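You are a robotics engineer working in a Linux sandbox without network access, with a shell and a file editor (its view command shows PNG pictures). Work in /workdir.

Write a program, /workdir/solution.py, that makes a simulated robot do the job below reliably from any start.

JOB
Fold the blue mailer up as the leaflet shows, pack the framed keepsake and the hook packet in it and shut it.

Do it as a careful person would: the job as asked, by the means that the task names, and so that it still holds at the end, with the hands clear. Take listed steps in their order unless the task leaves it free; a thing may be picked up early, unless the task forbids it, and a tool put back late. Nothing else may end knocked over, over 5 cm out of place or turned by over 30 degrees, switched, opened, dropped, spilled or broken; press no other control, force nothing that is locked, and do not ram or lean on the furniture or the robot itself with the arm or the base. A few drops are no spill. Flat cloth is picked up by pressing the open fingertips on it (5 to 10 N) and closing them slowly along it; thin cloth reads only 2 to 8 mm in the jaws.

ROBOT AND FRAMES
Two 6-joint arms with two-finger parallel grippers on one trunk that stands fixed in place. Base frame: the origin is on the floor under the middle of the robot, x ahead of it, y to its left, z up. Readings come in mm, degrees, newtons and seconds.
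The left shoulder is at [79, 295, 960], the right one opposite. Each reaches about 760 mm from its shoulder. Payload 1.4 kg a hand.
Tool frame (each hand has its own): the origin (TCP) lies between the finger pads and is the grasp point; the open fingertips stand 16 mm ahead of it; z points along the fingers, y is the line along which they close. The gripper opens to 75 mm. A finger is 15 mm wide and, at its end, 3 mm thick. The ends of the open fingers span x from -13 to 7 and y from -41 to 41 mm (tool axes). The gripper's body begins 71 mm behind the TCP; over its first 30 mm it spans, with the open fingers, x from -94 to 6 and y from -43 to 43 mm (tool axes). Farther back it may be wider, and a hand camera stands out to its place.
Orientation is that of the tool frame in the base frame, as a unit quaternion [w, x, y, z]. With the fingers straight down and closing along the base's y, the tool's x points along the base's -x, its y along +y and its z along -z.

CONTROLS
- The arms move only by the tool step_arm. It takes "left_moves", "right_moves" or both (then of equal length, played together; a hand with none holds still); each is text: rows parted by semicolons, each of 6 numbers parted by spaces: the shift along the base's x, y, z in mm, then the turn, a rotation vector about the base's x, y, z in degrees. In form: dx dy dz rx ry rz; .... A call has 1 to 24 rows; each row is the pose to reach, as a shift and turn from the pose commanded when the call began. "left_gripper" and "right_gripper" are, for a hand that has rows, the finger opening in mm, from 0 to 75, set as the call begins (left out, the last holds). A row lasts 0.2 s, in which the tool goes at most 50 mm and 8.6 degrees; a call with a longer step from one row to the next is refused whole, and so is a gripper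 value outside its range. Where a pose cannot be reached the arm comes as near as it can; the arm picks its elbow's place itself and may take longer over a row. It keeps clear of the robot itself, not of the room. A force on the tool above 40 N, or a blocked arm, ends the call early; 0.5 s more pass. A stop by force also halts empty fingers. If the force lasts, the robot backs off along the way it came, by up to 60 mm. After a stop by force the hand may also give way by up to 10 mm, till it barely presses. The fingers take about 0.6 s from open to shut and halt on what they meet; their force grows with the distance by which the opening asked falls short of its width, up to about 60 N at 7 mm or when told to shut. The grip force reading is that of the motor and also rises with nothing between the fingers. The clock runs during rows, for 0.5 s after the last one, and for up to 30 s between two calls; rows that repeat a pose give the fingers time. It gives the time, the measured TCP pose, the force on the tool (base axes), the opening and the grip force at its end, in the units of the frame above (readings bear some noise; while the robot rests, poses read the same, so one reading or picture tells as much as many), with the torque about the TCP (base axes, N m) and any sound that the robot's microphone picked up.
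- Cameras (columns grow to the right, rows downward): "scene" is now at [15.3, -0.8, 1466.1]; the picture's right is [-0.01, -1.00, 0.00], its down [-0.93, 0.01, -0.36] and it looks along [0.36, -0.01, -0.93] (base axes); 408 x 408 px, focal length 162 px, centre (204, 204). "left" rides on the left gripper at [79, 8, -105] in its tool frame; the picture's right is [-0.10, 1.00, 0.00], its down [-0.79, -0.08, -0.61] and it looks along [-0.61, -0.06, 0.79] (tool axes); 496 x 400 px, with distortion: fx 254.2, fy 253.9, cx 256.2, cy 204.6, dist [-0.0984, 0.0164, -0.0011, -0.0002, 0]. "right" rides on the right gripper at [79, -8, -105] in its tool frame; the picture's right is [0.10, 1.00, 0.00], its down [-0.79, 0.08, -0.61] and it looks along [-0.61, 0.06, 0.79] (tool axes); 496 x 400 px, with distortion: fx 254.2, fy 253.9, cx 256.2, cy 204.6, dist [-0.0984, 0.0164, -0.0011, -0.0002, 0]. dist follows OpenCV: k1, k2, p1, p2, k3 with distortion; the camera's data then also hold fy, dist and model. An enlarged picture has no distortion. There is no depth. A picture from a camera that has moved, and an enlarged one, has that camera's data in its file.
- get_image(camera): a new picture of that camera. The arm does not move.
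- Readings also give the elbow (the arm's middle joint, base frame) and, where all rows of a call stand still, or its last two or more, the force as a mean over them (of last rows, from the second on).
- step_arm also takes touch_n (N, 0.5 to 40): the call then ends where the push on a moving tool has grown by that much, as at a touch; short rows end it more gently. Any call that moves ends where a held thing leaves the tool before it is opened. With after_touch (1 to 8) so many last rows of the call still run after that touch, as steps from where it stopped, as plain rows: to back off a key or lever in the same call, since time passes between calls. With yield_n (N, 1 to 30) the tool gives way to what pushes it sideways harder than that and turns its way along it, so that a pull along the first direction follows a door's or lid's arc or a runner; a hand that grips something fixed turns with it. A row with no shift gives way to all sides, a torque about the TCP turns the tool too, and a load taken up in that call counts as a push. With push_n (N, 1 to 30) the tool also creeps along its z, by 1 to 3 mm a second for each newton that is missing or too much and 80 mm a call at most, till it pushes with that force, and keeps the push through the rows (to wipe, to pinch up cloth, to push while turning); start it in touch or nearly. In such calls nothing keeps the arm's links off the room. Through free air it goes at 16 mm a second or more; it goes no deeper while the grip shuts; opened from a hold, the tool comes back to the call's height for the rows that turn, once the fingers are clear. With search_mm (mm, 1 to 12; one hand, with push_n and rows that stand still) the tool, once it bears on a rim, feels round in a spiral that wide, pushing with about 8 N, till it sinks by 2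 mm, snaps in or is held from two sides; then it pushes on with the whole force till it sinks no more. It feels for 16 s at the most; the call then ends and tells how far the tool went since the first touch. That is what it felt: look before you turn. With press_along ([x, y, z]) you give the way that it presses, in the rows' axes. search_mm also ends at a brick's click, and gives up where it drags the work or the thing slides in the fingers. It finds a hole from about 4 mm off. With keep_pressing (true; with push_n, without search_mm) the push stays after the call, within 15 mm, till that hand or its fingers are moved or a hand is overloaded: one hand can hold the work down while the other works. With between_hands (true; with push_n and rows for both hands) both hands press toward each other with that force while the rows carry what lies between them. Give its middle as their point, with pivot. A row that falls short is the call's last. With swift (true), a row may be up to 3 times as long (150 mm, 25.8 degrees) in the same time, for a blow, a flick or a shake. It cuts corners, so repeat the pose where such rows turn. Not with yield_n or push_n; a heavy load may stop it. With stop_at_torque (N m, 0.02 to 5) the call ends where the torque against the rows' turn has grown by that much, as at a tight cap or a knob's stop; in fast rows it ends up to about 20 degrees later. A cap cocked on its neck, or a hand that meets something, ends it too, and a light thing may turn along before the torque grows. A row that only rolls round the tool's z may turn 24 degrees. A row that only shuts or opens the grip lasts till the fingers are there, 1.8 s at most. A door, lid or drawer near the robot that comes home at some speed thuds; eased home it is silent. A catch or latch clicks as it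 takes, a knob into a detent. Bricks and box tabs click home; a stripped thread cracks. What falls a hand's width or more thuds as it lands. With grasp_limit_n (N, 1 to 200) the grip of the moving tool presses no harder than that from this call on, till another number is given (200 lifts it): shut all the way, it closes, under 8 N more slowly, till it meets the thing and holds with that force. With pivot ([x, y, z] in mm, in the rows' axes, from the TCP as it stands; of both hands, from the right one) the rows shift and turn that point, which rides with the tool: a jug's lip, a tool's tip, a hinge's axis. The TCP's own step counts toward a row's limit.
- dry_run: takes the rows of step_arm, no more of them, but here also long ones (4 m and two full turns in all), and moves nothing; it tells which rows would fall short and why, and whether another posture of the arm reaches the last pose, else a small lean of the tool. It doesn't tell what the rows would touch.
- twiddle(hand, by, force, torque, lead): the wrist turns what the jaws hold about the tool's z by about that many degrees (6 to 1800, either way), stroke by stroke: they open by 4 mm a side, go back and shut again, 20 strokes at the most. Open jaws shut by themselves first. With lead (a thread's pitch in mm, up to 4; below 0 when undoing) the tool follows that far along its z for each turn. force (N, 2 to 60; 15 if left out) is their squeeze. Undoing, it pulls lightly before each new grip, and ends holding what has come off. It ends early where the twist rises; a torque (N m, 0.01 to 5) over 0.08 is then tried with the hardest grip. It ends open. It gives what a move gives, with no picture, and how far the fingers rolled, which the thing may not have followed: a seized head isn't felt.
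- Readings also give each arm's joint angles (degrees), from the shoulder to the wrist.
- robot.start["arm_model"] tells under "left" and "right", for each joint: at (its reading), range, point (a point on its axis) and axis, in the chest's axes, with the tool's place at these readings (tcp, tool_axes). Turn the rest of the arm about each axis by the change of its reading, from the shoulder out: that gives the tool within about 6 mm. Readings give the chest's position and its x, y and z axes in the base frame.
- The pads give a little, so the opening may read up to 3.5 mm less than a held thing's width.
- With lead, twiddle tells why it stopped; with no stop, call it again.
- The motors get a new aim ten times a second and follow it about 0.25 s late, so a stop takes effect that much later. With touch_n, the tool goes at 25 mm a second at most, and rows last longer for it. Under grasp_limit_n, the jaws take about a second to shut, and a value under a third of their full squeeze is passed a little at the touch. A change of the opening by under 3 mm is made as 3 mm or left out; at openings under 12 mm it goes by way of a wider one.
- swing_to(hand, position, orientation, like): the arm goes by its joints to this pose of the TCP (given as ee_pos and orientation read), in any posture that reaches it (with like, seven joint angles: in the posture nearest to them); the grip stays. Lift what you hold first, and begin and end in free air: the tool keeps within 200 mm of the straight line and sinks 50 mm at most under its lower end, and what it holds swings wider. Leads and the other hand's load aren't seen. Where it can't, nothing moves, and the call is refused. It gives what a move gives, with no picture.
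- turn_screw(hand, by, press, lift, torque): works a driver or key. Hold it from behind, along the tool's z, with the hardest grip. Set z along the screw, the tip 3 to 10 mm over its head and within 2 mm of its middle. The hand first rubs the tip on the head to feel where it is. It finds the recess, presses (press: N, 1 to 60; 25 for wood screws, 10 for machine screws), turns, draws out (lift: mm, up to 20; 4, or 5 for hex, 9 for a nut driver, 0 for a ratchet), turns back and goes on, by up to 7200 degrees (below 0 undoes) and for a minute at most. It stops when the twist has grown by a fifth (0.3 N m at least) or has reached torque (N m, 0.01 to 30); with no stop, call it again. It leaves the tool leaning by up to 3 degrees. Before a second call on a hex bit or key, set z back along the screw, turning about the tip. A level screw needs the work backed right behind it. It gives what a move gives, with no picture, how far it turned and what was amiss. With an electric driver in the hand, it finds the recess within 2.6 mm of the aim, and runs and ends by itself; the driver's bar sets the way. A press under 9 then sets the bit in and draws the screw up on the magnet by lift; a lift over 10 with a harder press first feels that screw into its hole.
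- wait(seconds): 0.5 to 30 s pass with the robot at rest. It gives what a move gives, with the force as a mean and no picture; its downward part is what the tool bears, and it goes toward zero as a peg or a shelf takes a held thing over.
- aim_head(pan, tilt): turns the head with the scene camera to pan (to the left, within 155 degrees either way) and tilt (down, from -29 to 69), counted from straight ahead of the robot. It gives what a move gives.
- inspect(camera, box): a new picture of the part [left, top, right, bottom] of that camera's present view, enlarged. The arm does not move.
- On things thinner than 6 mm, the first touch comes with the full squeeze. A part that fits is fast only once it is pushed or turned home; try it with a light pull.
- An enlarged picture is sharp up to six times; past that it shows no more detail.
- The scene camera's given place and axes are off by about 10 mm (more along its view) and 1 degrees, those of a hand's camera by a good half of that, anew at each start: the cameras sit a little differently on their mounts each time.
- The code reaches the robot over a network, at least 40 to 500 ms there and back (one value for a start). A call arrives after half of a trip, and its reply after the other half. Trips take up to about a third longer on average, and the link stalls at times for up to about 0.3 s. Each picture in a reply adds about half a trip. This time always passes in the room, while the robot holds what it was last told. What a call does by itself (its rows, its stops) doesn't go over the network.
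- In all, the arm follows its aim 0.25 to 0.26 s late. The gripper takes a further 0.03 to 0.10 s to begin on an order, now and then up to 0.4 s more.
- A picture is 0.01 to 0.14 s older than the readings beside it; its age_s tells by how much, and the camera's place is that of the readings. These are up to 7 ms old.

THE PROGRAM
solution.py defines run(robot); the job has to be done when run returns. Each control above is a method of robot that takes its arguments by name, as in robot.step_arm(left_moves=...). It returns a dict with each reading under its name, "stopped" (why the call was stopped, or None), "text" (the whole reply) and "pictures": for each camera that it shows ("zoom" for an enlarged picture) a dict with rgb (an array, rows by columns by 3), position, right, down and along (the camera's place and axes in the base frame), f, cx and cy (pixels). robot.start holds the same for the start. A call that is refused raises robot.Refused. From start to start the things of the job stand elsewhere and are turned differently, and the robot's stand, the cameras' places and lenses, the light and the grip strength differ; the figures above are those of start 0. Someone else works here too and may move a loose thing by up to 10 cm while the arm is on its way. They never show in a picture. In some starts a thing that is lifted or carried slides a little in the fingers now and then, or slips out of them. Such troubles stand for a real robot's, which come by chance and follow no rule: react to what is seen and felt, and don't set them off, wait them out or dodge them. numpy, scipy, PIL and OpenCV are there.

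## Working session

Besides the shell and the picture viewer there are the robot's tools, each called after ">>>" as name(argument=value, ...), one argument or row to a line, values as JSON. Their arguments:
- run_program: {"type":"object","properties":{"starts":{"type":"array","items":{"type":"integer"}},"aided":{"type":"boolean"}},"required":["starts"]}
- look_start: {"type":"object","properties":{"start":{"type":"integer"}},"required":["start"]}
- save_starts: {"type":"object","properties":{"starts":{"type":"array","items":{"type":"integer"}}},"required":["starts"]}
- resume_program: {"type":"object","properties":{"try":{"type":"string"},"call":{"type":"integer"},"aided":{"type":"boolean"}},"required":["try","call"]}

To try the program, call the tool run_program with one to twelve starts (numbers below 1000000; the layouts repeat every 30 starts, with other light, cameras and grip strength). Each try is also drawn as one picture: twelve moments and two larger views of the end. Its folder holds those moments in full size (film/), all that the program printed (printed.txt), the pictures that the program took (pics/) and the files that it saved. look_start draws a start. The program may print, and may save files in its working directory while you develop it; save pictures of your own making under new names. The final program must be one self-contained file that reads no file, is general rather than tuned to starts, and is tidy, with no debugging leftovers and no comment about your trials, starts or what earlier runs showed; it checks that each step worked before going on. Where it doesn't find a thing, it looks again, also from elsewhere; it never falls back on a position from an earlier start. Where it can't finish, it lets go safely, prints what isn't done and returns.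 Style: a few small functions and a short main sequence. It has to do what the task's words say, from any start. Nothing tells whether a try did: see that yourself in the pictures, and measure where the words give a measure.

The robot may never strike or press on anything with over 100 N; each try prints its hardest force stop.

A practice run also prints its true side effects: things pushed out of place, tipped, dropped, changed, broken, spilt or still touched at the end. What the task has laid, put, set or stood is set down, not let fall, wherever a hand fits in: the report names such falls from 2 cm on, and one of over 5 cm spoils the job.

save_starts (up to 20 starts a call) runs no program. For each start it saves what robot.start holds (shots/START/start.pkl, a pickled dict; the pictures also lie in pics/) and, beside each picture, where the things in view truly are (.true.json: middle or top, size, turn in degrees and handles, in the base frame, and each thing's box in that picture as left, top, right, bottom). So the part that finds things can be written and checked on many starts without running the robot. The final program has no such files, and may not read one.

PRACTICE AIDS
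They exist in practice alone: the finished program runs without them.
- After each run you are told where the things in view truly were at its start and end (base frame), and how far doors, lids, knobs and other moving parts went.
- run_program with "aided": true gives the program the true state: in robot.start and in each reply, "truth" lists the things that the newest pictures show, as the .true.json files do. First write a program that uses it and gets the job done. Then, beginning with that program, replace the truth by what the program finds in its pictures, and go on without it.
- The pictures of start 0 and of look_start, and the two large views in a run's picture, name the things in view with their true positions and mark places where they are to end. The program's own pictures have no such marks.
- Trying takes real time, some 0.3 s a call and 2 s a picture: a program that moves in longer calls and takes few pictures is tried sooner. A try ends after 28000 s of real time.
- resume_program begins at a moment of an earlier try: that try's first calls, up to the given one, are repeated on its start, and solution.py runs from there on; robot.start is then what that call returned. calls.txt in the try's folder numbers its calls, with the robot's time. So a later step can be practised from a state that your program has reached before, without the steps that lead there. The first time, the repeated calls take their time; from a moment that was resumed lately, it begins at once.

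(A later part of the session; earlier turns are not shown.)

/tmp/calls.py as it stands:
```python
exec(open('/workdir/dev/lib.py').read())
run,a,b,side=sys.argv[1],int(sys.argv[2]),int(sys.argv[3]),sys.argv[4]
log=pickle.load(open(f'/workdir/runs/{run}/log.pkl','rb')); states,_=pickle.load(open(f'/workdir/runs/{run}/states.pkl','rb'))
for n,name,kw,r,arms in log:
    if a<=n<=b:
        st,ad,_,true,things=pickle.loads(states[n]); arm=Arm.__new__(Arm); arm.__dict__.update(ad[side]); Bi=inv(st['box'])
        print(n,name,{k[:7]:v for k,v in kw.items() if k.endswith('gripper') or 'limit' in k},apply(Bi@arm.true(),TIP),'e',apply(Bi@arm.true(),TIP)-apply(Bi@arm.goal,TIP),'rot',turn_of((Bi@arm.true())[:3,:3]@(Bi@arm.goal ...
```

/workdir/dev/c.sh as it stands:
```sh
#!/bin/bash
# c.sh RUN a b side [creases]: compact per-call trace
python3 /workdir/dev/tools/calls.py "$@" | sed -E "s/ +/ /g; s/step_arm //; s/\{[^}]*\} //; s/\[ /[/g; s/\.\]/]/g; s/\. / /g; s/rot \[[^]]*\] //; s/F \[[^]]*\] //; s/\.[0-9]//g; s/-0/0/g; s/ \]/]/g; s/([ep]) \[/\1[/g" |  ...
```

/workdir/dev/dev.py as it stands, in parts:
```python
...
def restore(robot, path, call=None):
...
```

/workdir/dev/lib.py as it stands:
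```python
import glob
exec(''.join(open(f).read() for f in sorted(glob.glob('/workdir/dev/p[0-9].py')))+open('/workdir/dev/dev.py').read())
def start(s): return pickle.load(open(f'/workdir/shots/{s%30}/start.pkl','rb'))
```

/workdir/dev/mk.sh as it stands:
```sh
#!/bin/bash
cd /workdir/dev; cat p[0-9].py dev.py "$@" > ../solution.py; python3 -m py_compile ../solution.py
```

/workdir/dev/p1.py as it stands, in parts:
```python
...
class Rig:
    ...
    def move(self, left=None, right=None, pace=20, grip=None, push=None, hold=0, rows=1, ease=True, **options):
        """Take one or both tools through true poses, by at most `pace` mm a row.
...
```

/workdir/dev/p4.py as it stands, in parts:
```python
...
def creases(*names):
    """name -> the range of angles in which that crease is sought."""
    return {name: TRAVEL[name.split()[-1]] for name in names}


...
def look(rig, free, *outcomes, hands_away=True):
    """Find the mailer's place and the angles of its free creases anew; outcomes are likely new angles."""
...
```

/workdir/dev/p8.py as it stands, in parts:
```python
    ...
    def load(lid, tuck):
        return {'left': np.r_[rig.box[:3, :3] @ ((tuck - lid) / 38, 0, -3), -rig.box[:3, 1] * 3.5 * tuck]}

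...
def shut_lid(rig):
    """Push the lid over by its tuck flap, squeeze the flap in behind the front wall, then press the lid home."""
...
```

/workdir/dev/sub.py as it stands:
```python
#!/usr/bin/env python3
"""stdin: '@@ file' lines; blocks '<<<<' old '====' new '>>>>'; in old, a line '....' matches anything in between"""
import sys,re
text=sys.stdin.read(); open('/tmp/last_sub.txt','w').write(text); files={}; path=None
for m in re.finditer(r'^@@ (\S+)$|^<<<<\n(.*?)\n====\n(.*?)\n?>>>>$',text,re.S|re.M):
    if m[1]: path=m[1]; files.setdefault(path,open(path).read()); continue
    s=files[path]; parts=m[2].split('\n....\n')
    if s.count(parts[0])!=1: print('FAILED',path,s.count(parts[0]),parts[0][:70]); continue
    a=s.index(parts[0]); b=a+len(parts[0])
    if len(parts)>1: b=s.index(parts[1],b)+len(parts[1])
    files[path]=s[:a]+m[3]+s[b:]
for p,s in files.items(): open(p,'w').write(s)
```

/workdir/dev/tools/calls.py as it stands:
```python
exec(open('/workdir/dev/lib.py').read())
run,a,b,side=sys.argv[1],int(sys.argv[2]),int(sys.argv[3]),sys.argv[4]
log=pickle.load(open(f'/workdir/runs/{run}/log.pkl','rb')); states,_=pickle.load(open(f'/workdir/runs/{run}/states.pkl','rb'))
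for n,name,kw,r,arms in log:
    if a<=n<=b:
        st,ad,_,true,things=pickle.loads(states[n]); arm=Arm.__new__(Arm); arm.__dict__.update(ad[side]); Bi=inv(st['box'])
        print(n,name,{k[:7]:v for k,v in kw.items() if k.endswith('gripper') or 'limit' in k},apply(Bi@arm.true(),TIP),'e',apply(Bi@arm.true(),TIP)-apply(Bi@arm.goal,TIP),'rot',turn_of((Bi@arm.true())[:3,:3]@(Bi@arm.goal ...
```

```bash
cd /workdir/runs; sed -n '/creasing the tuck/,$p' 077_start295/out.txt | cut -c1-220; ls 077_start295 | head -30; ls 077_start295/film
```

```text
== creasing the tuck flap 535
#547 pinch 2.2 | d(-3 1 0) T=3 lw=96 | l [ 58.    1.8 201.5] e[ 0.5 -0.3 -0.8] F[4 2 2] o2
#552 held | d(1 3 -1) B=86 L=-10 T=96 | l [ 85.3   0.4 175.9] e[ 0.7 -1.7  1.1] F[-5  0  4] o2 p[ 3  0 -3] | r [ -14.3 -100.9   62.5] e[-2.3 -0.9 -1.5] F[-2 -3 11] o0 p[ 0  0 -9]
#561 look bad 0.013 at [402  83   1] moved [ 2.7  2.4 -0.8] err [ 2.5 -1.4  0.4] | L=3(+2) T=55(-1)
#561 look bad 0.032 at [402  83   1] moved [ 2.8  2.3 -0.9] err [ 2.6 -1.5  0.3] | L=8(+8) T=17(-39)
== shutting the lid 561
#595 held | d(15 3 -6) F=91 B=91? L=87 T=32 | l [-63.3   7.5  62.8] e[-3.4  8.3  3.3] F[-3 -1 22] o74 p[  1   0 -13] | r [-11.2 -97.1  63. ] e[ 0.8  2.9 -1. ] F[-2 -3 10] o0 p[ 0  0 -9]
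#602 held | d(15 3 -6) L=55? T=45?
#604 look bad 0.000 at [418  85  -5] moved [16.   1.5 -6.2] err [ 1.5 -1.4  0.2] | L=57(+2) T=52(+7)
#608 look bad 0.000 at [415  82  -5] moved [-3.2 -2.7  0. ] err [-1.6 -4.2  0.3] | L=52(-3) T=52(+7)
== shutting the lid 610
#641 held | d(3 4 -1) L=87 T=34 | l [-65.7   7.1  63.1] e[-5.8  7.9  3.6] F[-2 -1 22] o74 p[  1   0 -13] | r [ -13.9 -100.5   62. ] e[-1.9 -0.5 -2. ] F[-2 -4 12] o0 p[ 0  0 -9]
#648 held | d(3 4 -1) L=55? T=45?
#650 look bad 0.000 at [424  87  -7] moved [ 5.2  2.6 -1.6] err [ 2.  -1.4 -0.4] | L=57(+2) T=58(+12)
#654 look bad 0.000 at [420  85  -7] moved [-3.2 -2.8  0.1] err [-1.2 -4.1 -0.3] | L=55(+0) T=58(+12)
== shutting the lid 656
#687 held | d(12 3 -6) L=87 T=32 | l [-67.    5.9  63.3] e[-7.1  6.7  3.8] F[-4 -1 21] o74 p[  1   0 -13] | r [-11.  -99.2  62.7] e[ 1.   0.8 -1.3] F[-1 -4 11] o0 p[ 0  0 -9]
#694 held | d(12 3 -6) L=55? T=45?
#696 look bad 0.000 at [437  86 -13] moved [13.9  0.9 -6. ] err [ 1.9 -1.9 -0.4] | L=57(+2) T=51(+6)
#700 look bad 0.000 at [431  84 -14] moved [-5.5 -3.8 -0.6] err [-3.6 -5.6 -1. ] | L=61(+6) T=51(+6)
== shutting the lid 702
#733 held | d(11 5 -6) L=87 T=33 | l [-68.3   4.7  63.6] e[-8.4  5.5  4.1] F[-3 -1 21] o74 p[  1   0 -13] | r [-11.9 -97.6  62.6] e[ 0.1  2.4 -1.4] F[-1 -3 12] o0 p[ 0  0 -9]
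#740 held | d(11 5 -6) L=55? T=45?
#742 look bad 0.001 at [450  86 -18] moved [12.5  2.2 -5.4] err [ 1.7 -2.3  0.2] | L=57(+2?) T=50(+5)
#746 look bad 0.000 at [445  79 -19] moved [-3.  -7.8 -0.3] err [ -1.2 -10.1  -0.1] | L=56(+1)
The job is not done; it failed at: shutting the lid
real 2369 s
calls.txt
film
film.png
g364.pkl
g364.png
g365.pkl
g365.png
g366.pkl
g366.png
g367.pkl
g367.png
g373.pkl
g373.png
g393.pkl
g393.png
g394.pkl
g394.png
g395.pkl
g395.png
g396.pkl
g396.png
g403.pkl
g403.png
g421.pkl
g421.png
g422.pkl
g422.png
g423.pkl
g423.png
g424.pkl
00_0s.png
01_47s.png
02_91s.png
03_166s.png
04_262s.png
05_409s.png
06_602s.png
07_747s.png
08_924s.png
09_1207s.png
10_1487s.png
11_1763s.png
```

```bash
cd /workdir/dev; python3 tools/sl.py -v '063_start249' '062_start226' '062_start230' | cut -c1-130; python3 tools/sl.py -v '06[23]_*' | grep -v '^  ' | cut -c1-120
```

```text
   560 L2 T80 F89 o55 e [ 2. -1.  1.] p [ 0.7  0.  -2.2] box [-3.  0.  0.] r [-2. -1.  2.]
   561 L7 T86 F89 o55 e [ 4. -2.  1.] p [ 0.7  0.  -2.4] box [-3.  0.  0.] r [-2. -1.  2.]
   562 L15 T92 F89 o55 e [ 8. -1.  4.] p [ 0.8  0.1 -2.5] box [-3.  0.  0.] r [-2. -1.  2.]
   563 L29 T93 F89 o55 e [ 0. -0. -0.] p [ 0.6  0.1 -3. ] box [-3.  0.  0.] r [-2. -1.  2.]
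   564 L39 T92 F89 o55 e [-1.  1. -1.] p [ 1.   0.1 -2.7] box [-3.  0.  0.] r [-2. -1.  2.]
   565 L47 T92 F89 o55 e [-2.  1. -1.] p [ 1.5  0.1 -2.4] box [-3.  0.  0.] r [-2. -1.  2.]
   566 L50 T98 F89 o46 e [-0.  1. -1.] p [ 2.1  0.  -2.5] box [-2.  1.  0.] r [-2. -1.  2.]
   567 L55 T100 F89 o42 e [-3.  2. -3.] p [ 2.6  0.  -2.7] box [-2.  1.  0.] r [-2. -1.  2.]
   568 L58 T107 F89 o37 e [-6.  2. -3.] p [ 2.8 -0.  -2.4] box [-2.  1.  0.] r [-2. -1.  2.]
   569 L63 T104 F89 o37 e [-1.  3. -2.] p [ 3.5 -0.1 -2.2] box [ 3.  2. -1.] r [1. 2. 2.]
   570 L69 T104 F89 o37 e [-1.  4. -1.] p [ 3.7 -0.2 -1.8] box [ 3.  2. -1.] r [1. 2. 2.]
   571 L73 T101 F89 o40 e [ 2.  4. -0.] p [ 3.9 -0.3 -1.4] box [ 6.  2. -2.] r [2. 2. 2.]
   572 L76 T100 F89 o48 e [-1. -1. -4.] p [-1.   0.  -3.9] box [ 6.  2. -2.] r [2. 2. 2.]
   573 L79 T98 F89 o57 e [-1.  1. -4.] p [-0.8 -0.  -3.9] box [ 6.  2. -2.] r [2. 2. 2.]
   574 L83 T95 F89 o74 e [-1.  3. -4.] p [-0.5  0.  -4. ] box [ 6.  2. -2.] r [2. 2. 2.]
   575 L91 T88 F89 o74 e [-1.  3. -8.] p [-0.2 -0.  -6. ] box [ 6.  2. -2.] r [2. 2. 2.]
   576 L91 T88 F89 o74 e [-1.  3. -3.] p [ 0.3 -0.  -9. ] box [ 6.  2. -2.] r [2. 2. 2.]
   577 L91 T88 F89 o74 e [-0.  3. -2.] p [  0.9  -0.  -13. ] box [ 6.  2. -2.] r [2. 2. 2.]
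062_start226 578 2/80(-2) 7/86(-2) 15/92(-2) 29/93(-2) 39/92(-2) 47/92(-2) 50/98(-1) 55/100(-1) 58/107(-1) 63/104(3) 69/104(3) 73/
   610 L3 T81 F89 o55 e [-1. -0. -1.] p [ 0.8 -0.  -2.3] box [-3. -0.  0.] r [-4. -3. -1.]
   611 L7 T86 F89 o55 e [5. 0. 1.] p [ 1.1  0.  -2.3] box [-3. -0.  0.] r [-4. -3. -1.]
   612 L16 T93 F89 o55 e [7. 1. 2.] p [ 1.  -0.  -2.5] box [-3. -0.  0.] r [-4. -3. -1.]
   613 L28 T94 F89 o56 e [3. 1. 0.] p [ 0.9 -0.  -2.7] box [-3. -0.  0.] r [-4. -3. -1.]
   614 L37 T94 F89 o56 e [-0.  2.  0.] p [ 1.1 -0.1 -2.5] box [-3. -0.  0.] r [-4. -3. -1.]
   615 L45 T94 F89 o56 e [-2.  3. -0.] p [ 1.5 -0.1 -2.4] box [-3. -0.  0.] r [-4. -3. -1.]
   616 L48 T103 F89 o45 e [2. 3. 0.] p [ 2.  -0.2 -2.7] box [-2. -0.  0.] r [-4. -2. -1.]
   617 L52 T106 F89 o42 e [-1.  3. -2.] p [ 2.2 -0.3 -3.1] box [-2. -0.  0.] r [-4. -2. -1.]
   618 L56 T112 F89 o39 e [-3.  3. -3.] p [ 2.2 -0.4 -2.9] box [-2. -0.  0.] r [-4. -2. -1.]
   619 L60 T113 F89 o38 e [-2.  3. -2.] p [ 2.4 -0.5 -2.2] box [-2. -0.  0.] r [-4. -2. -1.]
   620 L66 T113 F89 o38 e [-1.  3. -2.] p [ 2.7 -0.6 -1.7] box [-2. -0.  0.] r [-4. -2. -1.]
   621 L71 T112 F89 o38 e [-1.  3. -1.] p [ 2.8 -0.6 -1.1] box [-2. -0.  0.] r [-4. -2. -1.]
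   622 L74 T101 F89 o48 e [ 0.  2. -4.] p [-1.   0.  -3.9] box [-2.  1.  0.] r [-4. -2. -1.]
   623 L77 T99 F89 o58 e [ 0.  3. -4.] p [-0.8  0.  -3.9] box [-2.  1.  0.] r [-4. -2. -1.]
   624 L82 T96 F89 o75 e [-0.  5. -4.] p [-0.5  0.  -4. ] box [-2.  1.  0.] r [-4. -2. -1.]
   625 L90 T89 F89 o75 e [-0.  5. -8.] p [-0.2  0.  -6. ] box [-2.  1.  0.] r [-4. -2. -1.]
   626 L91 T88 F89 o75 e [ 0.  5. -4.] p [ 0.3 -0.  -9. ] box [-2.  1.  0.] r [-4. -2. -1.]
   627 L91 T88 F89 o74 e [ 0.  5. -2.] p [  0.9  -0.  -13. ] box [-2.  1.  0.] r [-4. -2. -1.]
062_start230 628 3/81(-3) 7/86(-3) 16/93(-3) 28/94(-3) 37/94(-3) 45/94(-3) 48/103(-2) 52/106(-2) 56/112(-2) 60/113(-2) 66/113(-2) 
   570 L1 T81 F90 o56 e [0. 1. 1.] p [ 0.7 -0.  -2.2] box [-3.  0. -0.] r [-3. -2. -1.]
   571 L7 T89 F90 o56 e [ 3.  1. -1.] p [ 0.9 -0.  -2.6] box [-3.  0. -0.] r [-3. -2. -1.]
   572 L14 T95 F90 o56 e [8. 1. 2.] p [ 1.  -0.1 -2.5] box [-3.  0. -0.] r [-3. -2. -1.]
   573 L26 T97 F90 o56 e [3. 0. 0.] p [ 0.7 -0.1 -2.7] box [-3.  0. -0.] r [-3. -2. -1.]
   574 L33 T96 F90 o56 e [2. 1. 3.] p [ 0.8 -0.2 -2.5] box [-3.  0. -0.] r [-3. -2. -1.]
   575 L40 T100 F90 o55 e [2. 1. 3.] p [ 1.2 -0.2 -3.1] box [-3.  0. -0.] r [-3. -2. -1.]
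   576 L45 T109 F90 o46 e [6. 1. 2.] p [ 1.4 -0.3 -4. ] box [-3.  0. -0.] r [-3. -2. -1.]
   581 L51 T113 F90 o42 e [ 2.  1. -1.] p [ 1.3 -0.4 -4.3] box [-3.  0. -0.] r [-3. -2. -1.]
   586 L55 T118 F90 o38 e [-0.  1. -3.] p [ 0.8 -0.4 -3.8] box [-3.  0. -0.] r [-3. -1. -1.]
   591 L60 T118 F90 o38 e [-0.  1. -3.] p [ 0.5 -0.4 -2.6] box [-3.  1. -0.] r [-3. -1. -0.]
   592 L65 T117 F90 o38 e [-0.  2. -1.] p [ 0.3 -0.4 -1.4] box [-3.  1. -0.] r [-3. -1. -0.]
   593 L70 T116 F90 o38 e [-1.  2.  0.] p [ 0.4 -0.4 -0.9] box [-3.  1. -0.] r [-3. -1. -0.]
   594 L77 T100 F90 o47 e [-3.  3. -5.] p [-1.   0.  -3.9] box [-2.  1. -0.] r [-2. -1. -0.]
   595 L79 T98 F90 o58 e [-3.  4. -4.] p [-0.8  0.  -3.9] box [-2.  1. -0.] r [-2. -1. -0.]
   596 L82 T96 F89 o75 e [ 0.  4. -3.] p [-0.5  0.  -4. ] box [-2.  1. -0.] r [-2. -1. -0.]
   597 L91 T88 F89 o75 e [-0.  4. -7.] p [-0.2  0.  -6. ] box [-2.  1. -0.] r [-2. -1. -0.]
   598 L91 T88 F89 o74 e [-3.  4. -2.] p [ 0.3 -0.  -9. ] box [-2.  1. -0.] r [-2. -1. -1.]
   599 L91 T88 F89 o74 e [-2.  5. -0.] p [  0.9  -0.  -13. ] box [-2.  1. -0.] r [-2. -1. -1.]
063_start249 600 1/81(-2) 7/89(-2) 14/95(-2) 26/97(-2) 33/96(-2) 40/100(-2) 45/109(-2) 51/113(-2) 55/118(-2) 60/118(-2) 65/117(-2)
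062_start217 564 34/95(-2) 42/99(-2) 47/107(-2) 52/113(-2) 57/117(-2) 61/116(-2) 66/114(-1) 71/114(-1) 76/100(-1) 80/98(
062_start218 597 5/89(-1) 6/88(-1) 16/95(-1) 32/96(-1) 42/96(-1) 52/96(-1) 51/105(0) 52/115(1) 55/120(1) 60/120(1) 64/12
062_start218 628 80/97(2) 80/97(2) 80/97(1) 71/101(-4) 71/101(-1) 71/101(-1) 71/101(-1) 71/101(-1) 71/101(-1) 71/101(-1)
062_start222 680 6/80(-2) 9/85(-2) 19/91(-2) 34/92(-2) 40/97(-2) 49/98(-2) 51/106(-1) 53/113(-1) 55/123(-1) 60/123(-1) 6
062_start223 509 2/79(0) 7/86(0) 17/92(0) 30/92(0) 37/92(0) 45/93(0) 48/104(0) 52/108(0) 56/113(0) 61/112(0) 67/112(0) 7
062_start224 596 1/86(-2) 5/90(-2) 14/96(-2) 27/98(-2) 33/98(-2) 40/101(-2) 46/109(-2) 51/115(-2) 55/120(-2) 60/120(-2) 
062_start226 578 2/80(-2) 7/86(-2) 15/92(-2) 29/93(-2) 39/92(-2) 47/92(-2) 50/98(-1) 55/100(-1) 58/107(-1) 63/104(3) 69/
062_start227 522 2/83(3) 6/89(3) 15/95(3) 29/95(3) 34/97(3) 42/99(3) 46/109(3) 51/115(3) 56/120(3) 61/119(3) 66/119(3) 7
062_start228 595 1/84(-2) 7/87(-2) 15/94(-2) 28/95(-2) 34/99(-2) 41/101(-2) 45/111(-2) 50/117(-2) 53/121(-2) 58/120(-2) 
062_start230 628 3/81(-3) 7/86(-3) 16/93(-3) 28/94(-3) 37/94(-3) 45/94(-3) 48/103(-2) 52/106(-2) 56/112(-2) 60/113(-2) 6
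062_start232 567 1/83(-7) 6/89(-7) 14/95(-7) 27/96(-7) 34/97(-7) 41/100(-7) 46/109(-7) 51/115(-7) 55/120(-7) 58/126(-7) 
062_start233 513 3/98(0) 4/88(0) 12/94(0) 23/97(0) 30/100(0) 38/102(0) 43/112(-1) 50/114(-1) 55/120(-1) 61/120(-1) 66/12
063_start241 630 1/82(3) 7/86(3) 15/92(3) 28/94(3) 34/96(3) 41/97(3) 45/107(3) 51/111(3) 55/117(4) 60/117(4) 66/116(4) 7
063_start242 588 1/92(0) 5/89(0) 14/93(0) 27/95(0) 33/98(0) 41/101(0) 46/109(0) 52/115(0) 56/119(0) 61/119(0) 66/118(0) 
063_start243 593 1/78(-1) 7/86(-1) 14/94(-1) 27/95(-1) 32/96(-1) 40/99(-1) 46/107(-1) 51/112(-1) 56/117(-1) 60/115(-1) 6
063_start245 610 2/83(-2) 6/89(-2) 15/96(-2) 28/96(-2) 34/98(-2) 41/101(-2) 45/111(-2) 50/117(-2) 54/122(-2) 58/121(-2) 
063_start246 530 2/81(-1) 6/85(-1) 14/91(-1) 26/93(-1) 36/92(-1) 43/95(-1) 47/103(-1) 51/109(-1) 51/121(-1) 56/121(-1) 6
063_start248 568 1/85(-1) 5/90(-1) 13/97(-1) 25/98(-1) 30/102(-1) 38/104(-1) 43/113(-1) 49/118(-1) 55/122(-1) 60/122(-1)
063_start249 600 1/81(-2) 7/89(-2) 14/95(-2) 26/97(-2) 33/96(-2) 40/100(-2) 45/109(-2) 51/113(-2) 55/118(-2) 60/118(-2) 
063_start251 623 1/81(0) 6/87(0) 14/93(0) 22/98(0) 27/101(0) 37/105(0) 45/110(0) 51/115(0) 55/117(0) 60/116(0) 65/115(0)
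063_start252 697 6/84(-3) 8/88(-3) 17/94(-3) 30/96(-2) 35/99(-2) 42/101(-2) 46/112(-3) 51/118(-3) 54/124(-3) 59/123(-3) 
063_start263 500 2/88(-1) 7/84(-1) 14/91(-1) 28/92(-1) 36/94(-1) 43/97(-1) 45/108(-1) 45/120(-1) 49/125(-1) 54/125(-1) 5
063_start264 545 2/85(-4) 6/89(-4) 15/96(-4) 28/97(-4) 38/97(-4) 46/97(-4) 49/106(-4) 53/112(-4) 56/118(-4) 61/117(-4) 6
```

```bash
cd /workdir/dev; mkdir -p bak/B; cp p[0-9].py bak/B/
for d in ../runs/06[23]_* ../runs/077*; do n=$(grep -m1 '== shutting the lid' $d/out.txt | awk '{print $NF}'); [ -n "$n" ] && echo "$(basename $d) crease $(grep -m1 '== creasing' $d/out.txt | awk '{print $NF}') shut $n $(sed -n '/== creasing/,/== shutting/p' $d/out.txt | grep -E 'held' | head -1| sed -E 's/.*held \|([^|]*)\|.*/\1/') $(sed -n '/== creasing/,/== shutting/p' $d/out.txt | grep look | head -1 | sed 's/.*|//')"; done
./sub.py <<'EOF'
@@ p8.py
<<<<
    rig.move(right=on_rim, push={'right': (0, 0, -9)})
====
    rig.move(right=on_rim, rows=3, push={'right': (0, 0, -18)})
>>>>
EOF
cat > e72.py <<'EOF'
MOMENTS = (('077_start295', 561), ('077_start295', 535), ('077_start295', 610), ('062_start226', 544))
def resumed(robot):
    def off(r, c):
        l = [x[3] for x in pickle.load(open('/workdir/runs/' + r + '/log.pkl', 'rb'))[:c] if 't' in x[3]][-1]
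        return abs(l['t'] - now)
    robot.start = {**robot.wait(seconds=0.5)}; now = robot.start['t']
    run_, call = min(MOMENTS, key=lambda rc: off(*rc)); print(run_, call)
    return restore(robot, run_, call)
def main(robot):
    rig = resumed(robot)
    look(rig, creases('lid', 'tuck'), {'tuck': 62})
    shut_lid(rig)
    look(rig, {'lid': (-10, 92), 'tuck': (50, 95)}, {'lid': 90, 'tuck': 90}, {'lid': 48, 'tuck': 70})
EOF
./mk.sh e72.py
```

```text
062_start217 crease 488 shut 516  d(0 2 0) B=85 L=-13 T=105   L=4(+2?) T=61(-1?)
062_start218 crease 534 shut 563  tilt 1 z 3 B=85 L=-12 T=105   L=4(+2?) T=61(-1)
062_start222 crease 615 shut 645  d(2 2 -1) tilt 1 z 3 B=86 L=-11 T=101   L=4(+2?) T=58(-1)
062_start223 crease 450 shut 477  d(3 1 -1) tilt 1 z 2 B=85 L=-13 T=104   L=3(+2?) T=61(+0?)
062_start224 crease 530 shut 557  d(2 3 -1) tilt 1 z 2 B=85 L=-12 T=105 rbe=91   L=4(+2?) T=61(-1?)
062_start226 crease 522 shut 548  d(0 2 -1) tilt 1 z 3 B=85 L=-13 T=105 rbe=91   L=4(+2?) T=61(-1?)
062_start227 crease 457 shut 486  d(6 -3 -2) tilt 1 z 3 B=85 L=-12 T=104   L=4(+2?) T=61(-1?)
062_start228 crease 535 shut 560  d(1 2 -1) tilt 2 z 3 B=86 L=-12 T=105   L=4(+2?) T=61(-1?)
062_start230 crease 568 shut 597  d(1 1 -2) tilt 1 z 2 B=85 L=-12 T=103   L=4(+2?) T=60(-1?)
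062_start232 crease 499 shut 527  d(-3 0 -1) tilt 2 z 4 B=85 L=-13 T=105   L=3(+2) T=61(-1)
062_start233 crease 447 shut 476  B=85 L=-13 T=106   L=4(+2?) T=62(-1?)
063_start241 crease 561 shut 592  d(7 1 -2) tilt 1 z 3 B=85 L=-13 T=104   L=3(+2?) T=61(-1?)
063_start242 crease 521 shut 548  d(2 2 0) B=85 L=-14 T=107   L=4(+2?) T=62(-1?)
063_start243 crease 528 shut 553  d(0 -2 -1) tilt 1 z 3 B=85 L=-14 T=106   L=4(+2?) T=62(-1?)
063_start245 crease 545 shut 573  d(2 2 0) tilt 2 z 4 B=85 L=-12 T=105   L=4(+2?) T=61(-1?)
063_start246 crease 474 shut 499  d(2 1 -1) tilt 2 z 3 B=85 L=-13 T=105   L=4(+2?) T=61(-1?)
063_start248 crease 502 shut 528  d(1 2 -1) tilt 1 z 3 B=85 L=-12 T=105   L=4(+2?) T=61(-1)
063_start249 crease 528 shut 553  d(1 2 -1) tilt 1 z 3 B=85 L=-12 T=104   L=4(+2?) T=61(-1?)
063_start251 crease 553 shut 583  d(3 2 -1) tilt 1 z 3 B=85 L=-14 T=107   L=4(+2?) T=62(-1?)
063_start252 crease 640 shut 665  tilt 2 z 4 B=85 L=-13 T=106   L=4(+2?) T=62(-1)
063_start263 crease 441 shut 467  d(2 1 0) tilt 1 z 1 B=85 L=-12 T=104   L=4(+3?) T=60(-1?)
063_start264 crease 486 shut 511  tilt 2 z 3 B=85 L=-12 T=104   L=4(+2?) T=60(-1?)
077_start295 crease 535 shut 561  d(1 3 -1) B=86 L=-10 T=96   L=3(+2) T=55(-1)
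```

>>> resume_program(
  try="077_start295",
  call=561,
  aided=true,
)

```text
start 295: the program ran to its end; ended at 1386 s after 44 calls; force stops 0; side effects: none; picture: runs/078_start295/film.png
truly, at the start (base frame, mm): blue mailer middle [447.0, 157.0, 741.0], turned -83.0 degrees; framed keepsake middle [424.0, -161.0, 754.0], turned 90.0 degrees; blue mailer inside top [451.0, 157.0, 743.0], turned -83.0 degrees; hook packet middle [529.0, -169.0, 754.0], turned 81.0 degrees; blue mailer left inner wall middle [422.0, 356.0, 741.0], turned to 0.0 degrees (shut 90.0, open 0.0); blue mailer left front ear middle [341.0, 272.0, 741.0], turned to -0.0 degrees (shut 90.0, open 0.0); blue mailer left wall top middle [426.0, 323.0, 741.0], turned to 0.0 degrees (shut 90.0, open 0.0); blue mailer left outer wall middle [430.0, 290.0, 741.0], turned to 0.0 degrees (shut 90.0, open 0.0); blue mailer left back ear middle [521.0, 294.0, 741.0], turned to 0.0 degrees (shut 90.0, open 0.0); blue mailer front wall middle [356.0, 145.0, 741.0], turned to 0.0 degrees (shut 90.0, open 0.0); goods board middle [469.0, -165.0, 743.0], turned 86.0 degrees
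truly, at the end (base frame, mm): blue mailer middle [412.0, 85.0, 741.0], turned -91.0 degrees; framed keepsake middle [421.0, 113.0, 751.0], turned 87.0 degrees; blue mailer inside top [416.0, 85.0, 743.0], turned -91.0 degrees; hook packet middle [424.0, 49.0, 751.0], turned 4.0 degrees; blue mailer left wall top middle [414.0, 185.0, 803.0], turned to 81.0 degrees (shut 90.0, open 0.0); blue mailer left front ear middle [380.0, 186.0, 771.0], turned to 89.5 degrees (shut 90.0, open 0.0); blue mailer left outer wall middle [415.0, 188.0, 772.0], turned to 89.6 degrees (shut 90.0, open 0.0); blue mailer left inner wall middle [414.0, 181.0, 774.0], turned to 98.3 degrees (shut 90.0, open 0.0); blue mailer left lid wing middle [415.0, 174.0, 778.0], turned to 96.3 degrees (shut 90.0, open 0.0); blue mailer left back ear middle [448.0, 184.0, 770.0], turned to 89.6 degrees (shut 90.0, open 0.0); goods board middle [469.0, -165.0, 743.0], turned 86.0 degrees; blue mailer front wall middle [351.0, 86.0, 772.0], turned to 89.5 degrees (shut 90.0, open 0.0); blue mailer tuck flap middle [354.0, 86.0, 771.0], turned to 88.0 degrees (shut 90.0, open 0.0); blue mailer lid middle [413.0, 85.0, 800.0], turned to 91.5 degrees (shut 90.0, open 0.0)
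truly, parts that move: blue mailer left inner wall turns from 90 (shut) to 0 (open) degrees: 0 at the start, 0 to 101.7 on the way, 98.3 at the end; blue mailer left front ear turns from 90 (shut) to 0 (open) degrees: -0 at the start, -20.4 to 151.8 on the way, 89.5 at the end; blue mailer left wall top turns from 90 (shut) to 0 (open) degrees: 0 at the start, 0 to 99.7 on the way, 81 at the end; blue mailer left outer wall turns from 90 (shut) to 0 (open) degrees: 0 at the start, 0 to 90.4 on the way, 89.6 at the end; blue mailer left back ear turns from 90 (shut) to 0 (open) degrees: 0 at the start, -5.6 to 145.5 on the way, 89.6 at the end; blue mailer front wall turns from 90 (shut) to 0 (open) degrees: 0 at the start, 0 to 143.7 on the way, 89.5 at the end; blue mailer left lid wing turns from 90 (shut) to 0 (open) degrees: 0 at the start, 0 to 161.5 on the way, 96.3 at the end; blue mailer back wall turns from 90 (shut) to 0 (open) degrees: -0 at the start, -2.2 to 143.5 on the way, 90.7 at the end
```

```bash
cd /workdir/dev; cat ../runs/078_start295/out.txt | cut -c1-200; python3 tools/sl.py -v '078_*' | cut -c1-130; ./c.sh 077_start295 544 556 left lid tuck; grep -h 'calibration' ../runs/077_start295/out.txt ../runs/062_start226/out.txt
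```

```text
077_start295 561
#563 look bad 0.011 at [402  83   1] moved [ 2.7  2.4 -0.8] err [ 2.5 -1.4  0.4] | L=3(+2) T=55(-1)
#563 look bad 0.029 at [402  83   1] moved [ 2.8  2.3 -0.9] err [ 2.6 -1.4  0.4] | L=8(+8) T=17(-39)
#595 held | d(1 2 -1) F=90 B=91? L=92 T=88 lfe=90 lbe=90? lo=90? lr=81 li=98? lw=96 rfe=90 rbe=90 ro=90 rr=81 ri=98 rw=95 | l [-63.2   6.9  57.5] e[-3.3  7.7 -2. ] F[-2 -1 18] o75 p[  1   0 -13] | r [
#602 held | d(1 2 -1) 
#604 look bad 0.000 at [406  84  -1] moved [ 3.9  1.2 -1.5] err [ 2.4 -1.2 -0.1] | L=90(-2) T=90(+2)
real 188 s
   577 L3 T76 F89 o55 e [-2.  0. -0.] p [ 0.8  0.  -2.8] box [-3.  1. -0.] r [-6. -5. -5.]
   578 L8 T83 F89 o55 e [4. 1. 2.] p [ 1.4 -0.  -2.9] box [-3.  1. -0.] r [-6. -5. -5.]
   579 L19 T89 F89 o55 e [3. 0. 2.] p [ 1.6 -0.1 -3.2] box [-3.  1. -0.] r [-6. -5. -5.]
   580 L31 T89 F89 o56 e [-0. -0.  1.] p [ 1.9 -0.1 -3.5] box [-3.  1. -0.] r [-6. -4. -5.]
   581 L42 T89 F89 o56 e [-0.  1.  1.] p [ 2.5 -0.1 -3.4] box [-3.  1. -0.] r [-6. -4. -5.]
   582 L52 T89 F89 o56 e [-2.  1. -1.] p [ 3.  -0.2 -3.5] box [-3.  1. -0.] r [-6. -4. -5.]
   583 L55 T92 F89 o47 e [-1.  1. -2.] p [ 3.4 -0.2 -3.3] box [-1.  1. -0.] r [-6. -4. -5.]
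   584 L58 T97 F89 o40 e [-3.  0. -2.] p [ 3.4 -0.1 -3. ] box [-1.  1. -0.] r [-6. -4. -5.]
   585 L62 T100 F89 o38 e [-6.  0. -4.] p [ 3.6 -0.1 -2.8] box [-1.  1. -0.] r [-6. -4. -5.]
   586 L63 T99 F89 o38 e [-3. -0.  3.] p [ 4.2 -0.1 -2.1] box [-1.  1. -0.] r [-5. -4. -5.]
   587 L67 T104 F90 o38 e [ 1. -1.  5.] p [ 5.8 -0.2 -3.5] box [-1.  2. -1.] r [-5. -4. -5.]
   588 L75 T105 F90 o38 e [ 3. -1.  0.] p [ 7.2 -0.4 -5.1] box [ 1.  2. -1.] r [-5. -3. -5.]
   589 L79 T98 F89 o47 e [-3.  3. -5.] p [-1.  -0.  -3.9] box [ 1.  2. -1.] r [-5. -3. -5.]
   590 L82 T96 F89 o58 e [-4.  6. -5.] p [-0.8 -0.  -3.9] box [ 1.  2. -1.] r [-5. -3. -5.]
   591 L84 T94 F89 o75 e [-2.  7. -4.] p [-0.5 -0.  -4. ] box [ 1.  2. -1.] r [-5. -3. -5.]
   592 L91 T88 F89 o75 e [-3.  8. -8.] p [-0.2 -0.  -6. ] box [ 1.  2. -1.] r [-5. -3. -5.]
   593 L91 T88 F89 o75 e [-3.  8. -3.] p [ 0.3  0.  -9. ] box [ 1.  2. -1.] r [-5. -3. -5.]
   594 L91 T88 F89 o74 e [-3.  8. -2.] p [  0.9   0.  -13. ] box [ 1.  2. -1.] r [-5. -3. -5.]
078_start295 595 3/76(-2) 8/83(-2) 19/89(-2) 31/89(-2) 42/89(-2) 52/89(-2) 55/92(0) 58/97(0) 62/100(0) 63/99(0) 67/104(0) 75/105(1
544 [58 3 204] e[1 1 1] p[0 0 0] o60 ;545 wait [59 3 204] e[1 1 1] p[0 0 0] o60 ;546 [57 2 201] e[0 0 0] p[0 0 0] o60 ;547 [58 1 201] e[0 0 0] p[0 0 0] o2 ;548 [48 3 199] e[-1 1 0] p[1 0 -3] o2 ;549 [53 1 189] e[0 0 0] p[2 0 -3] o2 ;550 [71 1 179] e[0 0 -2] p[3 0 -3] o2 ;551 [84 0 175] e[0 -1 0] p[3 0 -3] o2 ;552 wait [85 0 175] e[0 -1 1] p[3 0 -3] o2 ;553 [23 0 181] e[-1 -2 -3] p[0 0 0] o2 ;554 [24 2 186] e[0 0 0] p[0 0 0] o45 ;555 [-20 145 189] e[-2 0 -5] p[0 0 0] o45 ;556 [-20 145 189] e[-2 0 -5] p[0 0 0] o45 ;
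calibration share 0.79 64 [438.6 156.5   7.4] [-1.   1.2 -3.   6.6  0.3 -4.9] [ 0.4 -1.8  0.6  0.5 -0.3 -5.7]
calibration share 0.89 63 [422.  228.9   5.9] [-1.5 -1.   0.3  0.6 -0.3 -0.1] [ 1.5 -0.7 -0.8 -1.6  0.4  1.2]
calibration share 0.89 139 [386.7 134.    0.4] [-1.4 -1.3  0.8  0.3 -0.2  0.1] [ 1.8  0.2  0.  -3.   0.3  1.3]
```

```bash
cd /workdir/dev; ./sub.py <<'EOF'
@@ p8.py
<<<<
        opening = opening or np.linalg.norm(across)
====
        opening = opening or np.linalg.norm(across) + 7
>>>>
<<<<
((52, 98), (54, 107), (56, 115), (61, 116), (67, 116), (73, 114))]
====
((51, 102), (52, 110), (53, 117), (55, 119), (61, 119), (67, 118), (73, 115))]
>>>>
<<<<
(0, 0, -18)
====
(0, 0, -16)
>>>>
EOF
sed -i "s/('062_start226', 544)/('062_start226', 548), ('063_start263', 467), ('062_start232', 527)/" e72.py; ./mk.sh e72.py
```

```text
(no output)
```

>>> resume_program(
  try="077_start295",
  call=561,
  aided=true,
)

```text
start 295: the program ran to its end; ended at 1386 s after 45 calls; force stops 0; side effects: none; picture: runs/079_start295/film.png
truly, at the start (base frame, mm): blue mailer middle [447.0, 157.0, 741.0], turned -83.0 degrees; framed keepsake middle [424.0, -161.0, 754.0], turned 90.0 degrees; blue mailer inside top [451.0, 157.0, 743.0], turned -83.0 degrees; hook packet middle [529.0, -169.0, 754.0], turned 81.0 degrees; blue mailer left inner wall middle [422.0, 356.0, 741.0], turned to 0.0 degrees (shut 90.0, open 0.0); blue mailer left front ear middle [341.0, 272.0, 741.0], turned to -0.0 degrees (shut 90.0, open 0.0); blue mailer left wall top middle [426.0, 323.0, 741.0], turned to 0.0 degrees (shut 90.0, open 0.0); blue mailer left outer wall middle [430.0, 290.0, 741.0], turned to 0.0 degrees (shut 90.0, open 0.0);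 blue mailer left back ear middle [521.0, 294.0, 741.0], turned to 0.0 degrees (shut 90.0, open 0.0); blue mailer front wall middle [356.0, 145.0, 741.0], turned to 0.0 degrees (shut 90.0, open 0.0); goods board middle [469.0, -165.0, 743.0], turned 86.0 degrees
truly, at the end (base frame, mm): blue mailer middle [416.0, 85.0, 741.0], turned -92.0 degrees; blue mailer left wall top middle [420.0, 185.0, 803.0], turned to 81.0 degrees (shut 90.0, open 0.0); blue mailer left outer wall middle [420.0, 188.0, 772.0], turned to 89.6 degrees (shut 90.0, open 0.0); blue mailer left inner wall middle [420.0, 181.0, 774.0], turned to 98.2 degrees (shut 90.0, open 0.0); blue mailer left lid wing middle [420.0, 174.0, 778.0], turned to 96.3 degrees (shut 90.0, open 0.0); goods board middle [469.0, -165.0, 743.0], turned 86.0 degrees; blue mailer front wall middle [354.0, 87.0, 772.0], turned to 89.4 degrees (shut 90.0, open 0.0); blue mailer tuck flap middle [357.0, 87.0, 771.0], turned to 88.0 degrees (shut 90.0, open 0.0); blue mailer lid middle [417.0, 85.0, 800.0], turned to 91.5 degrees (shut 90.0, open 0.0)
truly, parts that move: blue mailer left inner wall turns from 90 (shut) to 0 (open) degrees: 0 at the start, 0 to 98.3 on the way, 98.2 at the end; blue mailer left front ear turns from 90 (shut) to 0 (open) degrees: -0 at the start, -0 to -0 on the way, -0 at the end; blue mailer left wall top turns from 90 (shut) to 0 (open) degrees: 0 at the start, 0 to 81 on the way, 81 at the end; blue mailer left outer wall turns from 90 (shut) to 0 (open) degrees: 0 at the start, 0 to 89.6 on the way, 89.6 at the end; blue mailer left back ear turns from 90 (shut) to 0 (open) degrees: 0 at the start, 0 to 0 on the way, 0 at the end; blue mailer front wall turns from 90 (shut) to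 0 (open) degrees: 0 at the start, 0 to 89.6 on the way, 89.4 at the end; blue mailer left lid wing turns from 90 (shut) to 0 (open) degrees: 96.4 at the start, 96.3 to 96.4 on the way, 96.3 at the end; blue mailer tuck flap turns from 90 (shut) to 0 (open) degrees: 56.4 at the start, 56.4 to 104.6 on the way, 88 at the end
```

```bash
cd /workdir/dev; python3 tools/sl.py -v '079_*' | cut -c1-100
```

```text
   578 L9 T82 F89 o55 e [3. 1. 2.] p [ 1.3 -0.  -2.9] box [-3.  1. -0.] r [-6. -3. -4.]
   579 L19 T87 F89 o55 e [3. 1. 3.] p [ 1.6 -0.1 -3.3] box [-3.  1. -0.] r [-6. -3. -4.]
   580 L32 T88 F89 o56 e [-1.  0.  0.] p [ 2.  -0.1 -3.7] box [-3.  1. -0.] r [-6. -3. -4.]
   581 L43 T88 F89 o56 e [-2.  1. -1.] p [ 2.6 -0.2 -3.6] box [-3.  1. -0.] r [-6. -3. -4.]
   582 L51 T88 F89 o56 e [-2.  1. -1.] p [ 3.2 -0.2 -3.3] box [-3.  1. -0.] r [-6. -3. -4.]
   583 L55 T90 F89 o52 e [-5.  1. -3.] p [ 3.6 -0.2 -3.5] box [-2.  1. -0.] r [-6. -3. -4.]
   584 L57 T92 F89 o48 e [-7.  1. -3.] p [ 4.  -0.2 -3.3] box [-2.  1. -0.] r [-6. -3. -4.]
   585 L59 T97 F89 o45 e [-7.  1. -4.] p [ 4.5 -0.2 -3.2] box [ 0.  1. -0.] r [-5. -2. -4.]
   586 L61 T101 F89 o45 e [-4.  1. -3.] p [ 5.1 -0.2 -2.8] box [ 0.  1. -1.] r [-5. -2. -4.]
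   587 L64 T104 F89 o45 e [4. 2. 2.] p [ 5.6 -0.1 -2.2] box [ 5.  1. -2.] r [-4. -1. -4.]
   588 L69 T104 F89 o44 e [4. 2. 3.] p [ 5.4 -0.2 -1.9] box [ 5.  1. -2.] r [-4. -1. -4.]
   589 L74 T102 F89 o44 e [4. 0. 2.] p [ 5.  -0.3 -1.6] box [ 5.  1. -2.] r [-4. -1. -4.]
   590 L79 T98 F89 o48 e [-2.  1. -5.] p [-1.  -0.  -3.9] box [ 5.  1. -2.] r [-4. -1. -4.]
   591 L82 T96 F89 o58 e [-5.  5. -6.] p [-0.8 -0.  -3.9] box [ 5.  2. -2.] r [-4. -1. -4.]
   592 L85 T94 F89 o75 e [-2.  7. -5.] p [-0.5 -0.  -4. ] box [ 5.  2. -2.] r [-4. -1. -4.]
   593 L91 T88 F89 o75 e [-2.  7. -8.] p [-0.2 -0.  -6. ] box [ 5.  2. -2.] r [-4. -1. -4.]
   594 L91 T88 F89 o74 e [-5.  7. -3.] p [ 0.3  0.  -9. ] box [ 5.  2. -2.] r [-4. -0. -4.]
   595 L91 T88 F89 o74 e [-5.  7. -2.] p [  0.9   0.  -13. ] box [ 5.  2. -2.] r [-4. -0. -4.]
079_start295 596 9/82(-2) 19/87(-2) 32/88(-2) 43/88(-2) 51/88(-2) 55/90(-1) 57/92(-1) 59/97(0) 61/10
```

```bash
cd /workdir/dev; ./sub.py <<'EOF'
@@ p8.py
<<<<
np.linalg.norm(across) + 7
====
np.linalg.norm(across) + 3
>>>>
<<<<
rig.angles['lid'], 32, 36
====
rig.angles['lid'], 36, 40
>>>>
<<<<
(0, 0, -16)
====
(0, 0, -18)
>>>>
EOF
./mk.sh e72.py
```

```text
(no output)
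```

>>> resume_program(
  try="077_start295",
  call=561,
  aided=true,
)

```text
start 295: the program ran to its end; ended at 1386 s after 45 calls; force stops 0; side effects: none; picture: runs/080_start295/film.png
truly, at the start (base frame, mm): blue mailer middle [447.0, 157.0, 741.0], turned -83.0 degrees; framed keepsake middle [424.0, -161.0, 754.0], turned 90.0 degrees; blue mailer inside top [451.0, 157.0, 743.0], turned -83.0 degrees; hook packet middle [529.0, -169.0, 754.0], turned 81.0 degrees; blue mailer left inner wall middle [422.0, 356.0, 741.0], turned to 0.0 degrees (shut 90.0, open 0.0); blue mailer left front ear middle [341.0, 272.0, 741.0], turned to -0.0 degrees (shut 90.0, open 0.0); blue mailer left wall top middle [426.0, 323.0, 741.0], turned to 0.0 degrees (shut 90.0, open 0.0); blue mailer left outer wall middle [430.0, 290.0, 741.0], turned to 0.0 degrees (shut 90.0, open 0.0); blue mailer left back ear middle [521.0, 294.0, 741.0], turned to 0.0 degrees (shut 90.0, open 0.0); blue mailer front wall middle [356.0, 145.0, 741.0], turned to 0.0 degrees (shut 90.0, open 0.0); goods board middle [469.0, -165.0, 743.0], turned 86.0 degrees
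truly, at the end (base frame, mm): blue mailer middle [411.0, 85.0, 741.0], turned -90.0 degrees; blue mailer left wall top middle [412.0, 185.0, 803.0], turned to 81.0 degrees (shut 90.0, open 0.0); blue mailer left outer wall middle [412.0, 189.0, 772.0], turned to 89.6 degrees (shut 90.0, open 0.0); blue mailer left inner wall middle [412.0, 182.0, 774.0], turned to 98.3 degrees (shut 90.0, open 0.0); blue mailer left lid wing middle [412.0, 175.0, 778.0], turned to 96.3 degrees (shut 90.0, open 0.0); goods board middle [469.0, -165.0, 743.0], turned 86.0 degrees; blue mailer front wall middle [349.0, 86.0, 772.0], turned to 89.4 degrees (shut 90.0, open 0.0); blue mailer tuck flap middle [352.0, 86.0, 771.0], turned to 88.1 degrees (shut 90.0, open 0.0); blue mailer lid middle [412.0, 85.0, 800.0], turned to 91.5 degrees (shut 90.0, open 0.0)
truly, parts that move: blue mailer left inner wall turns from 90 (shut) to 0 (open) degrees: 0 at the start, 0 to 98.3 on the way, 98.3 at the end; blue mailer left front ear turns from 90 (shut) to 0 (open) degrees: -0 at the start, -0 to -0 on the way, -0 at the end; blue mailer left wall top turns from 90 (shut) to 0 (open) degrees: 0 at the start, 0 to 81 on the way, 81 at the end; blue mailer left outer wall turns from 90 (shut) to 0 (open) degrees: 0 at the start, 0 to 89.6 on the way, 89.6 at the end; blue mailer left back ear turns from 90 (shut) to 0 (open) degrees: 0 at the start, 0 to 0 on the way, 0 at the end; blue mailer front wall turns from 90 (shut) to 0 (open) degrees: 0 at the start, 0 to 89.6 on the way, 89.4 at the end; blue mailer left lid wing turns from 90 (shut) to 0 (open) degrees: 96.4 at the start, 96.3 to 96.4 on the way, 96.3 at the end; blue mailer tuck flap turns from 90 (shut) to 0 (open) degrees: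 56.4 at the start, 56.4 to 110.8 on the way, 88.1 at the end
```

```bash
cd /workdir/dev; python3 tools/sl.py -v '080_*' | cut -c1-100; python3 tools/calls.py 077_start295 547 553 left | cut -c1-220;  python3 tools/calls.py 063_start249 539 545 left | cut -c1-220
```

```text
   578 L7 T85 F89 o55 e [3. 1. 2.] p [ 1.3 -0.  -2.5] box [-3.  1. -0.] r [-6. -5. -5.]
   579 L17 T91 F89 o55 e [6. 1. 4.] p [ 1.5 -0.1 -2.7] box [-3.  1. -0.] r [-6. -5. -5.]
   580 L30 T92 F89 o55 e [ 1. -0.  1.] p [ 1.5 -0.2 -3.2] box [-3.  1. -0.] r [-6. -5. -5.]
   581 L41 T92 F89 o56 e [-0.  1. -0.] p [ 1.9 -0.2 -3.2] box [-3.  1. -0.] r [-6. -5. -5.]
   582 L50 T92 F89 o56 e [-1. -0. -0.] p [ 2.3 -0.2 -2.9] box [-3.  1. -0.] r [-6. -5. -5.]
   583 L53 T93 F89 o53 e [-5.  0. -3.] p [ 2.7 -0.2 -3.1] box [-3.  1. -0.] r [-6. -4. -5.]
   584 L56 T97 F89 o48 e [-7.  1. -3.] p [ 3.  -0.1 -2.8] box [-3.  1. -0.] r [-6. -4. -5.]
   585 L58 T103 F89 o46 e [-7.  1. -3.] p [ 3.6 -0.1 -2.8] box [-2.  1. -0.] r [-6. -4. -5.]
   586 L60 T106 F89 o44 e [-6.  1. -3.] p [ 4.3 -0.1 -2.7] box [-1.  1. -0.] r [-6. -4. -5.]
   587 L65 T109 F89 o44 e [-2. -0. -0.] p [ 5.1 -0.1 -2.3] box [-1.  1. -0.] r [-6. -4. -5.]
   588 L71 T110 F89 o44 e [ 0. -1. -0.] p [ 5.7 -0.1 -2.3] box [-1.  1. -0.] r [-6. -4. -5.]
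   589 L75 T109 F89 o47 e [ 2. -1.  1.] p [ 5.7 -0.  -1.7] box [-1.  1. -0.] r [-5. -4. -5.]
   590 L80 T97 F89 o47 e [-5.  0. -5.] p [-1.  -0.  -3.9] box [-1.  2. -0.] r [-5. -4. -5.]
   591 L83 T95 F89 o58 e [-7.  6. -7.] p [-0.8  0.  -3.9] box [-1.  2. -0.] r [-5. -4. -5.]
   592 L85 T93 F89 o75 e [-2.  7. -6.] p [-0.5 -0.  -4. ] box [-1.  2. -0.] r [-5. -4. -5.]
   593 L91 T88 F89 o75 e [-3.  7. -7.] p [-0.2 -0.  -6. ] box [-1.  2. -0.] r [-5. -4. -5.]
   594 L91 T88 F89 o74 e [-4.  8. -3.] p [ 0.3  0.  -9. ] box [-1.  2. -0.] r [-5. -4. -5.]
   595 L91 T88 F89 o74 e [-4.  7. -2.] p [  0.9  -0.  -13. ] box [-1.  2. -0.] r [-5. -4. -5.]
080_start295 596 7/85(-2) 17/91(-2) 30/92(-2) 41/92(-2) 50/92(-2) 53/93(-2) 56/97(-2) 58/103(-1) 60/
547 step_arm {'grasp_l': 200, 'left_gr': 0} [ 58.    1.8 201.5] e [ 0.5 -0.3 -0.8] rot [ 0.1 -0.8 -0.7] F [4. 2. 2.] p [0. 0. 0.] o2 
548 step_arm {} [ 48.1   3.2 199.4] e [-1.9  1.1  0.6] rot [ 0.7 -0.1 -0.3] F [ 3. -1.  5.] p [ 1.  0. -3.] o2 
549 step_arm {} [ 53.    1.6 189.8] e [-0.9 -0.5 -0.6] rot [ 1.1 -0.5 -0.3] F [-2. -1.  8.] p [ 2.  0. -3.] o2 
550 step_arm {} [ 71.4   1.9 179. ] e [ 0.7 -0.2 -2.6] rot [ 1.5  0.5 -0.2] F [-6. -1.  4.] p [ 3.  0. -3.] o2 
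551 step_arm {} [ 84.5   0.7 175.6] e [ 0.  -1.4  0.8] rot [ 3.3  4.8 -1.4] F [-7.  1.  6.] p [ 3.  0. -3.] o2 
552 wait {} [ 85.3   0.4 175.9] e [ 0.7 -1.7  1.1] rot [ 3.7  4.3 -1.4] F [-5.  0.  4.] p [ 3.  0. -3.] o2 
553 step_arm {} [ 23.6   0.1 181.5] e [-1.7 -2.  -3.9] rot [ 1.2 -0.  -0.9] F [ 5. -3. -0.] p [0. 0. 0.] o2 
539 step_arm {'grasp_l': 200, 'left_gr': 0} [ 64.5   2.6 202.5] e [0.1 0.5 0.2] rot [ 0.  -0.   0.1] F [ 8. -1.  3.] p [0. 0. 0.] o2 
540 step_arm {} [ 48.1   4.3 198. ] e [-1.9  2.2 -0.8] rot [0.1 1.  0.3] F [ 3. -0.  4.] p [ 1. -0. -3.] o2 
541 step_arm {} [ 54.6   4.6 189. ] e [ 0.8  2.5 -1.4] rot [0.1 0.6 0.2] F [-1.  2.  6.] p [ 2. -0. -3.] o2 
542 step_arm {} [ 73.7   5.8 181.8] e [3.  3.7 0.2] rot [ 0.3 -0.2  0.6] F [-5.  3.  6.] p [ 3. -0. -3.] o2 
543 step_arm {} [ 86.5   2.2 179.4] e [1.9 0.1 4.6] rot [ 1.9  2.3 -0.3] F [-6.  1.  7.] p [ 3. -0. -3.] o2 
544 wait {} [ 86.9   2.3 179.6] e [2.3 0.2 4.8] rot [ 1.9  2.1 -0.3] F [-5.  2.  5.] p [ 3. -0. -3.] o2 
545 step_arm {} [ 27.3   5.9 186.7] e [2.1 3.8 1.4] rot [-0.2 -0.1  0.7] F [ 4.  2. -0.] p [0. 0. 0.] o2 
```

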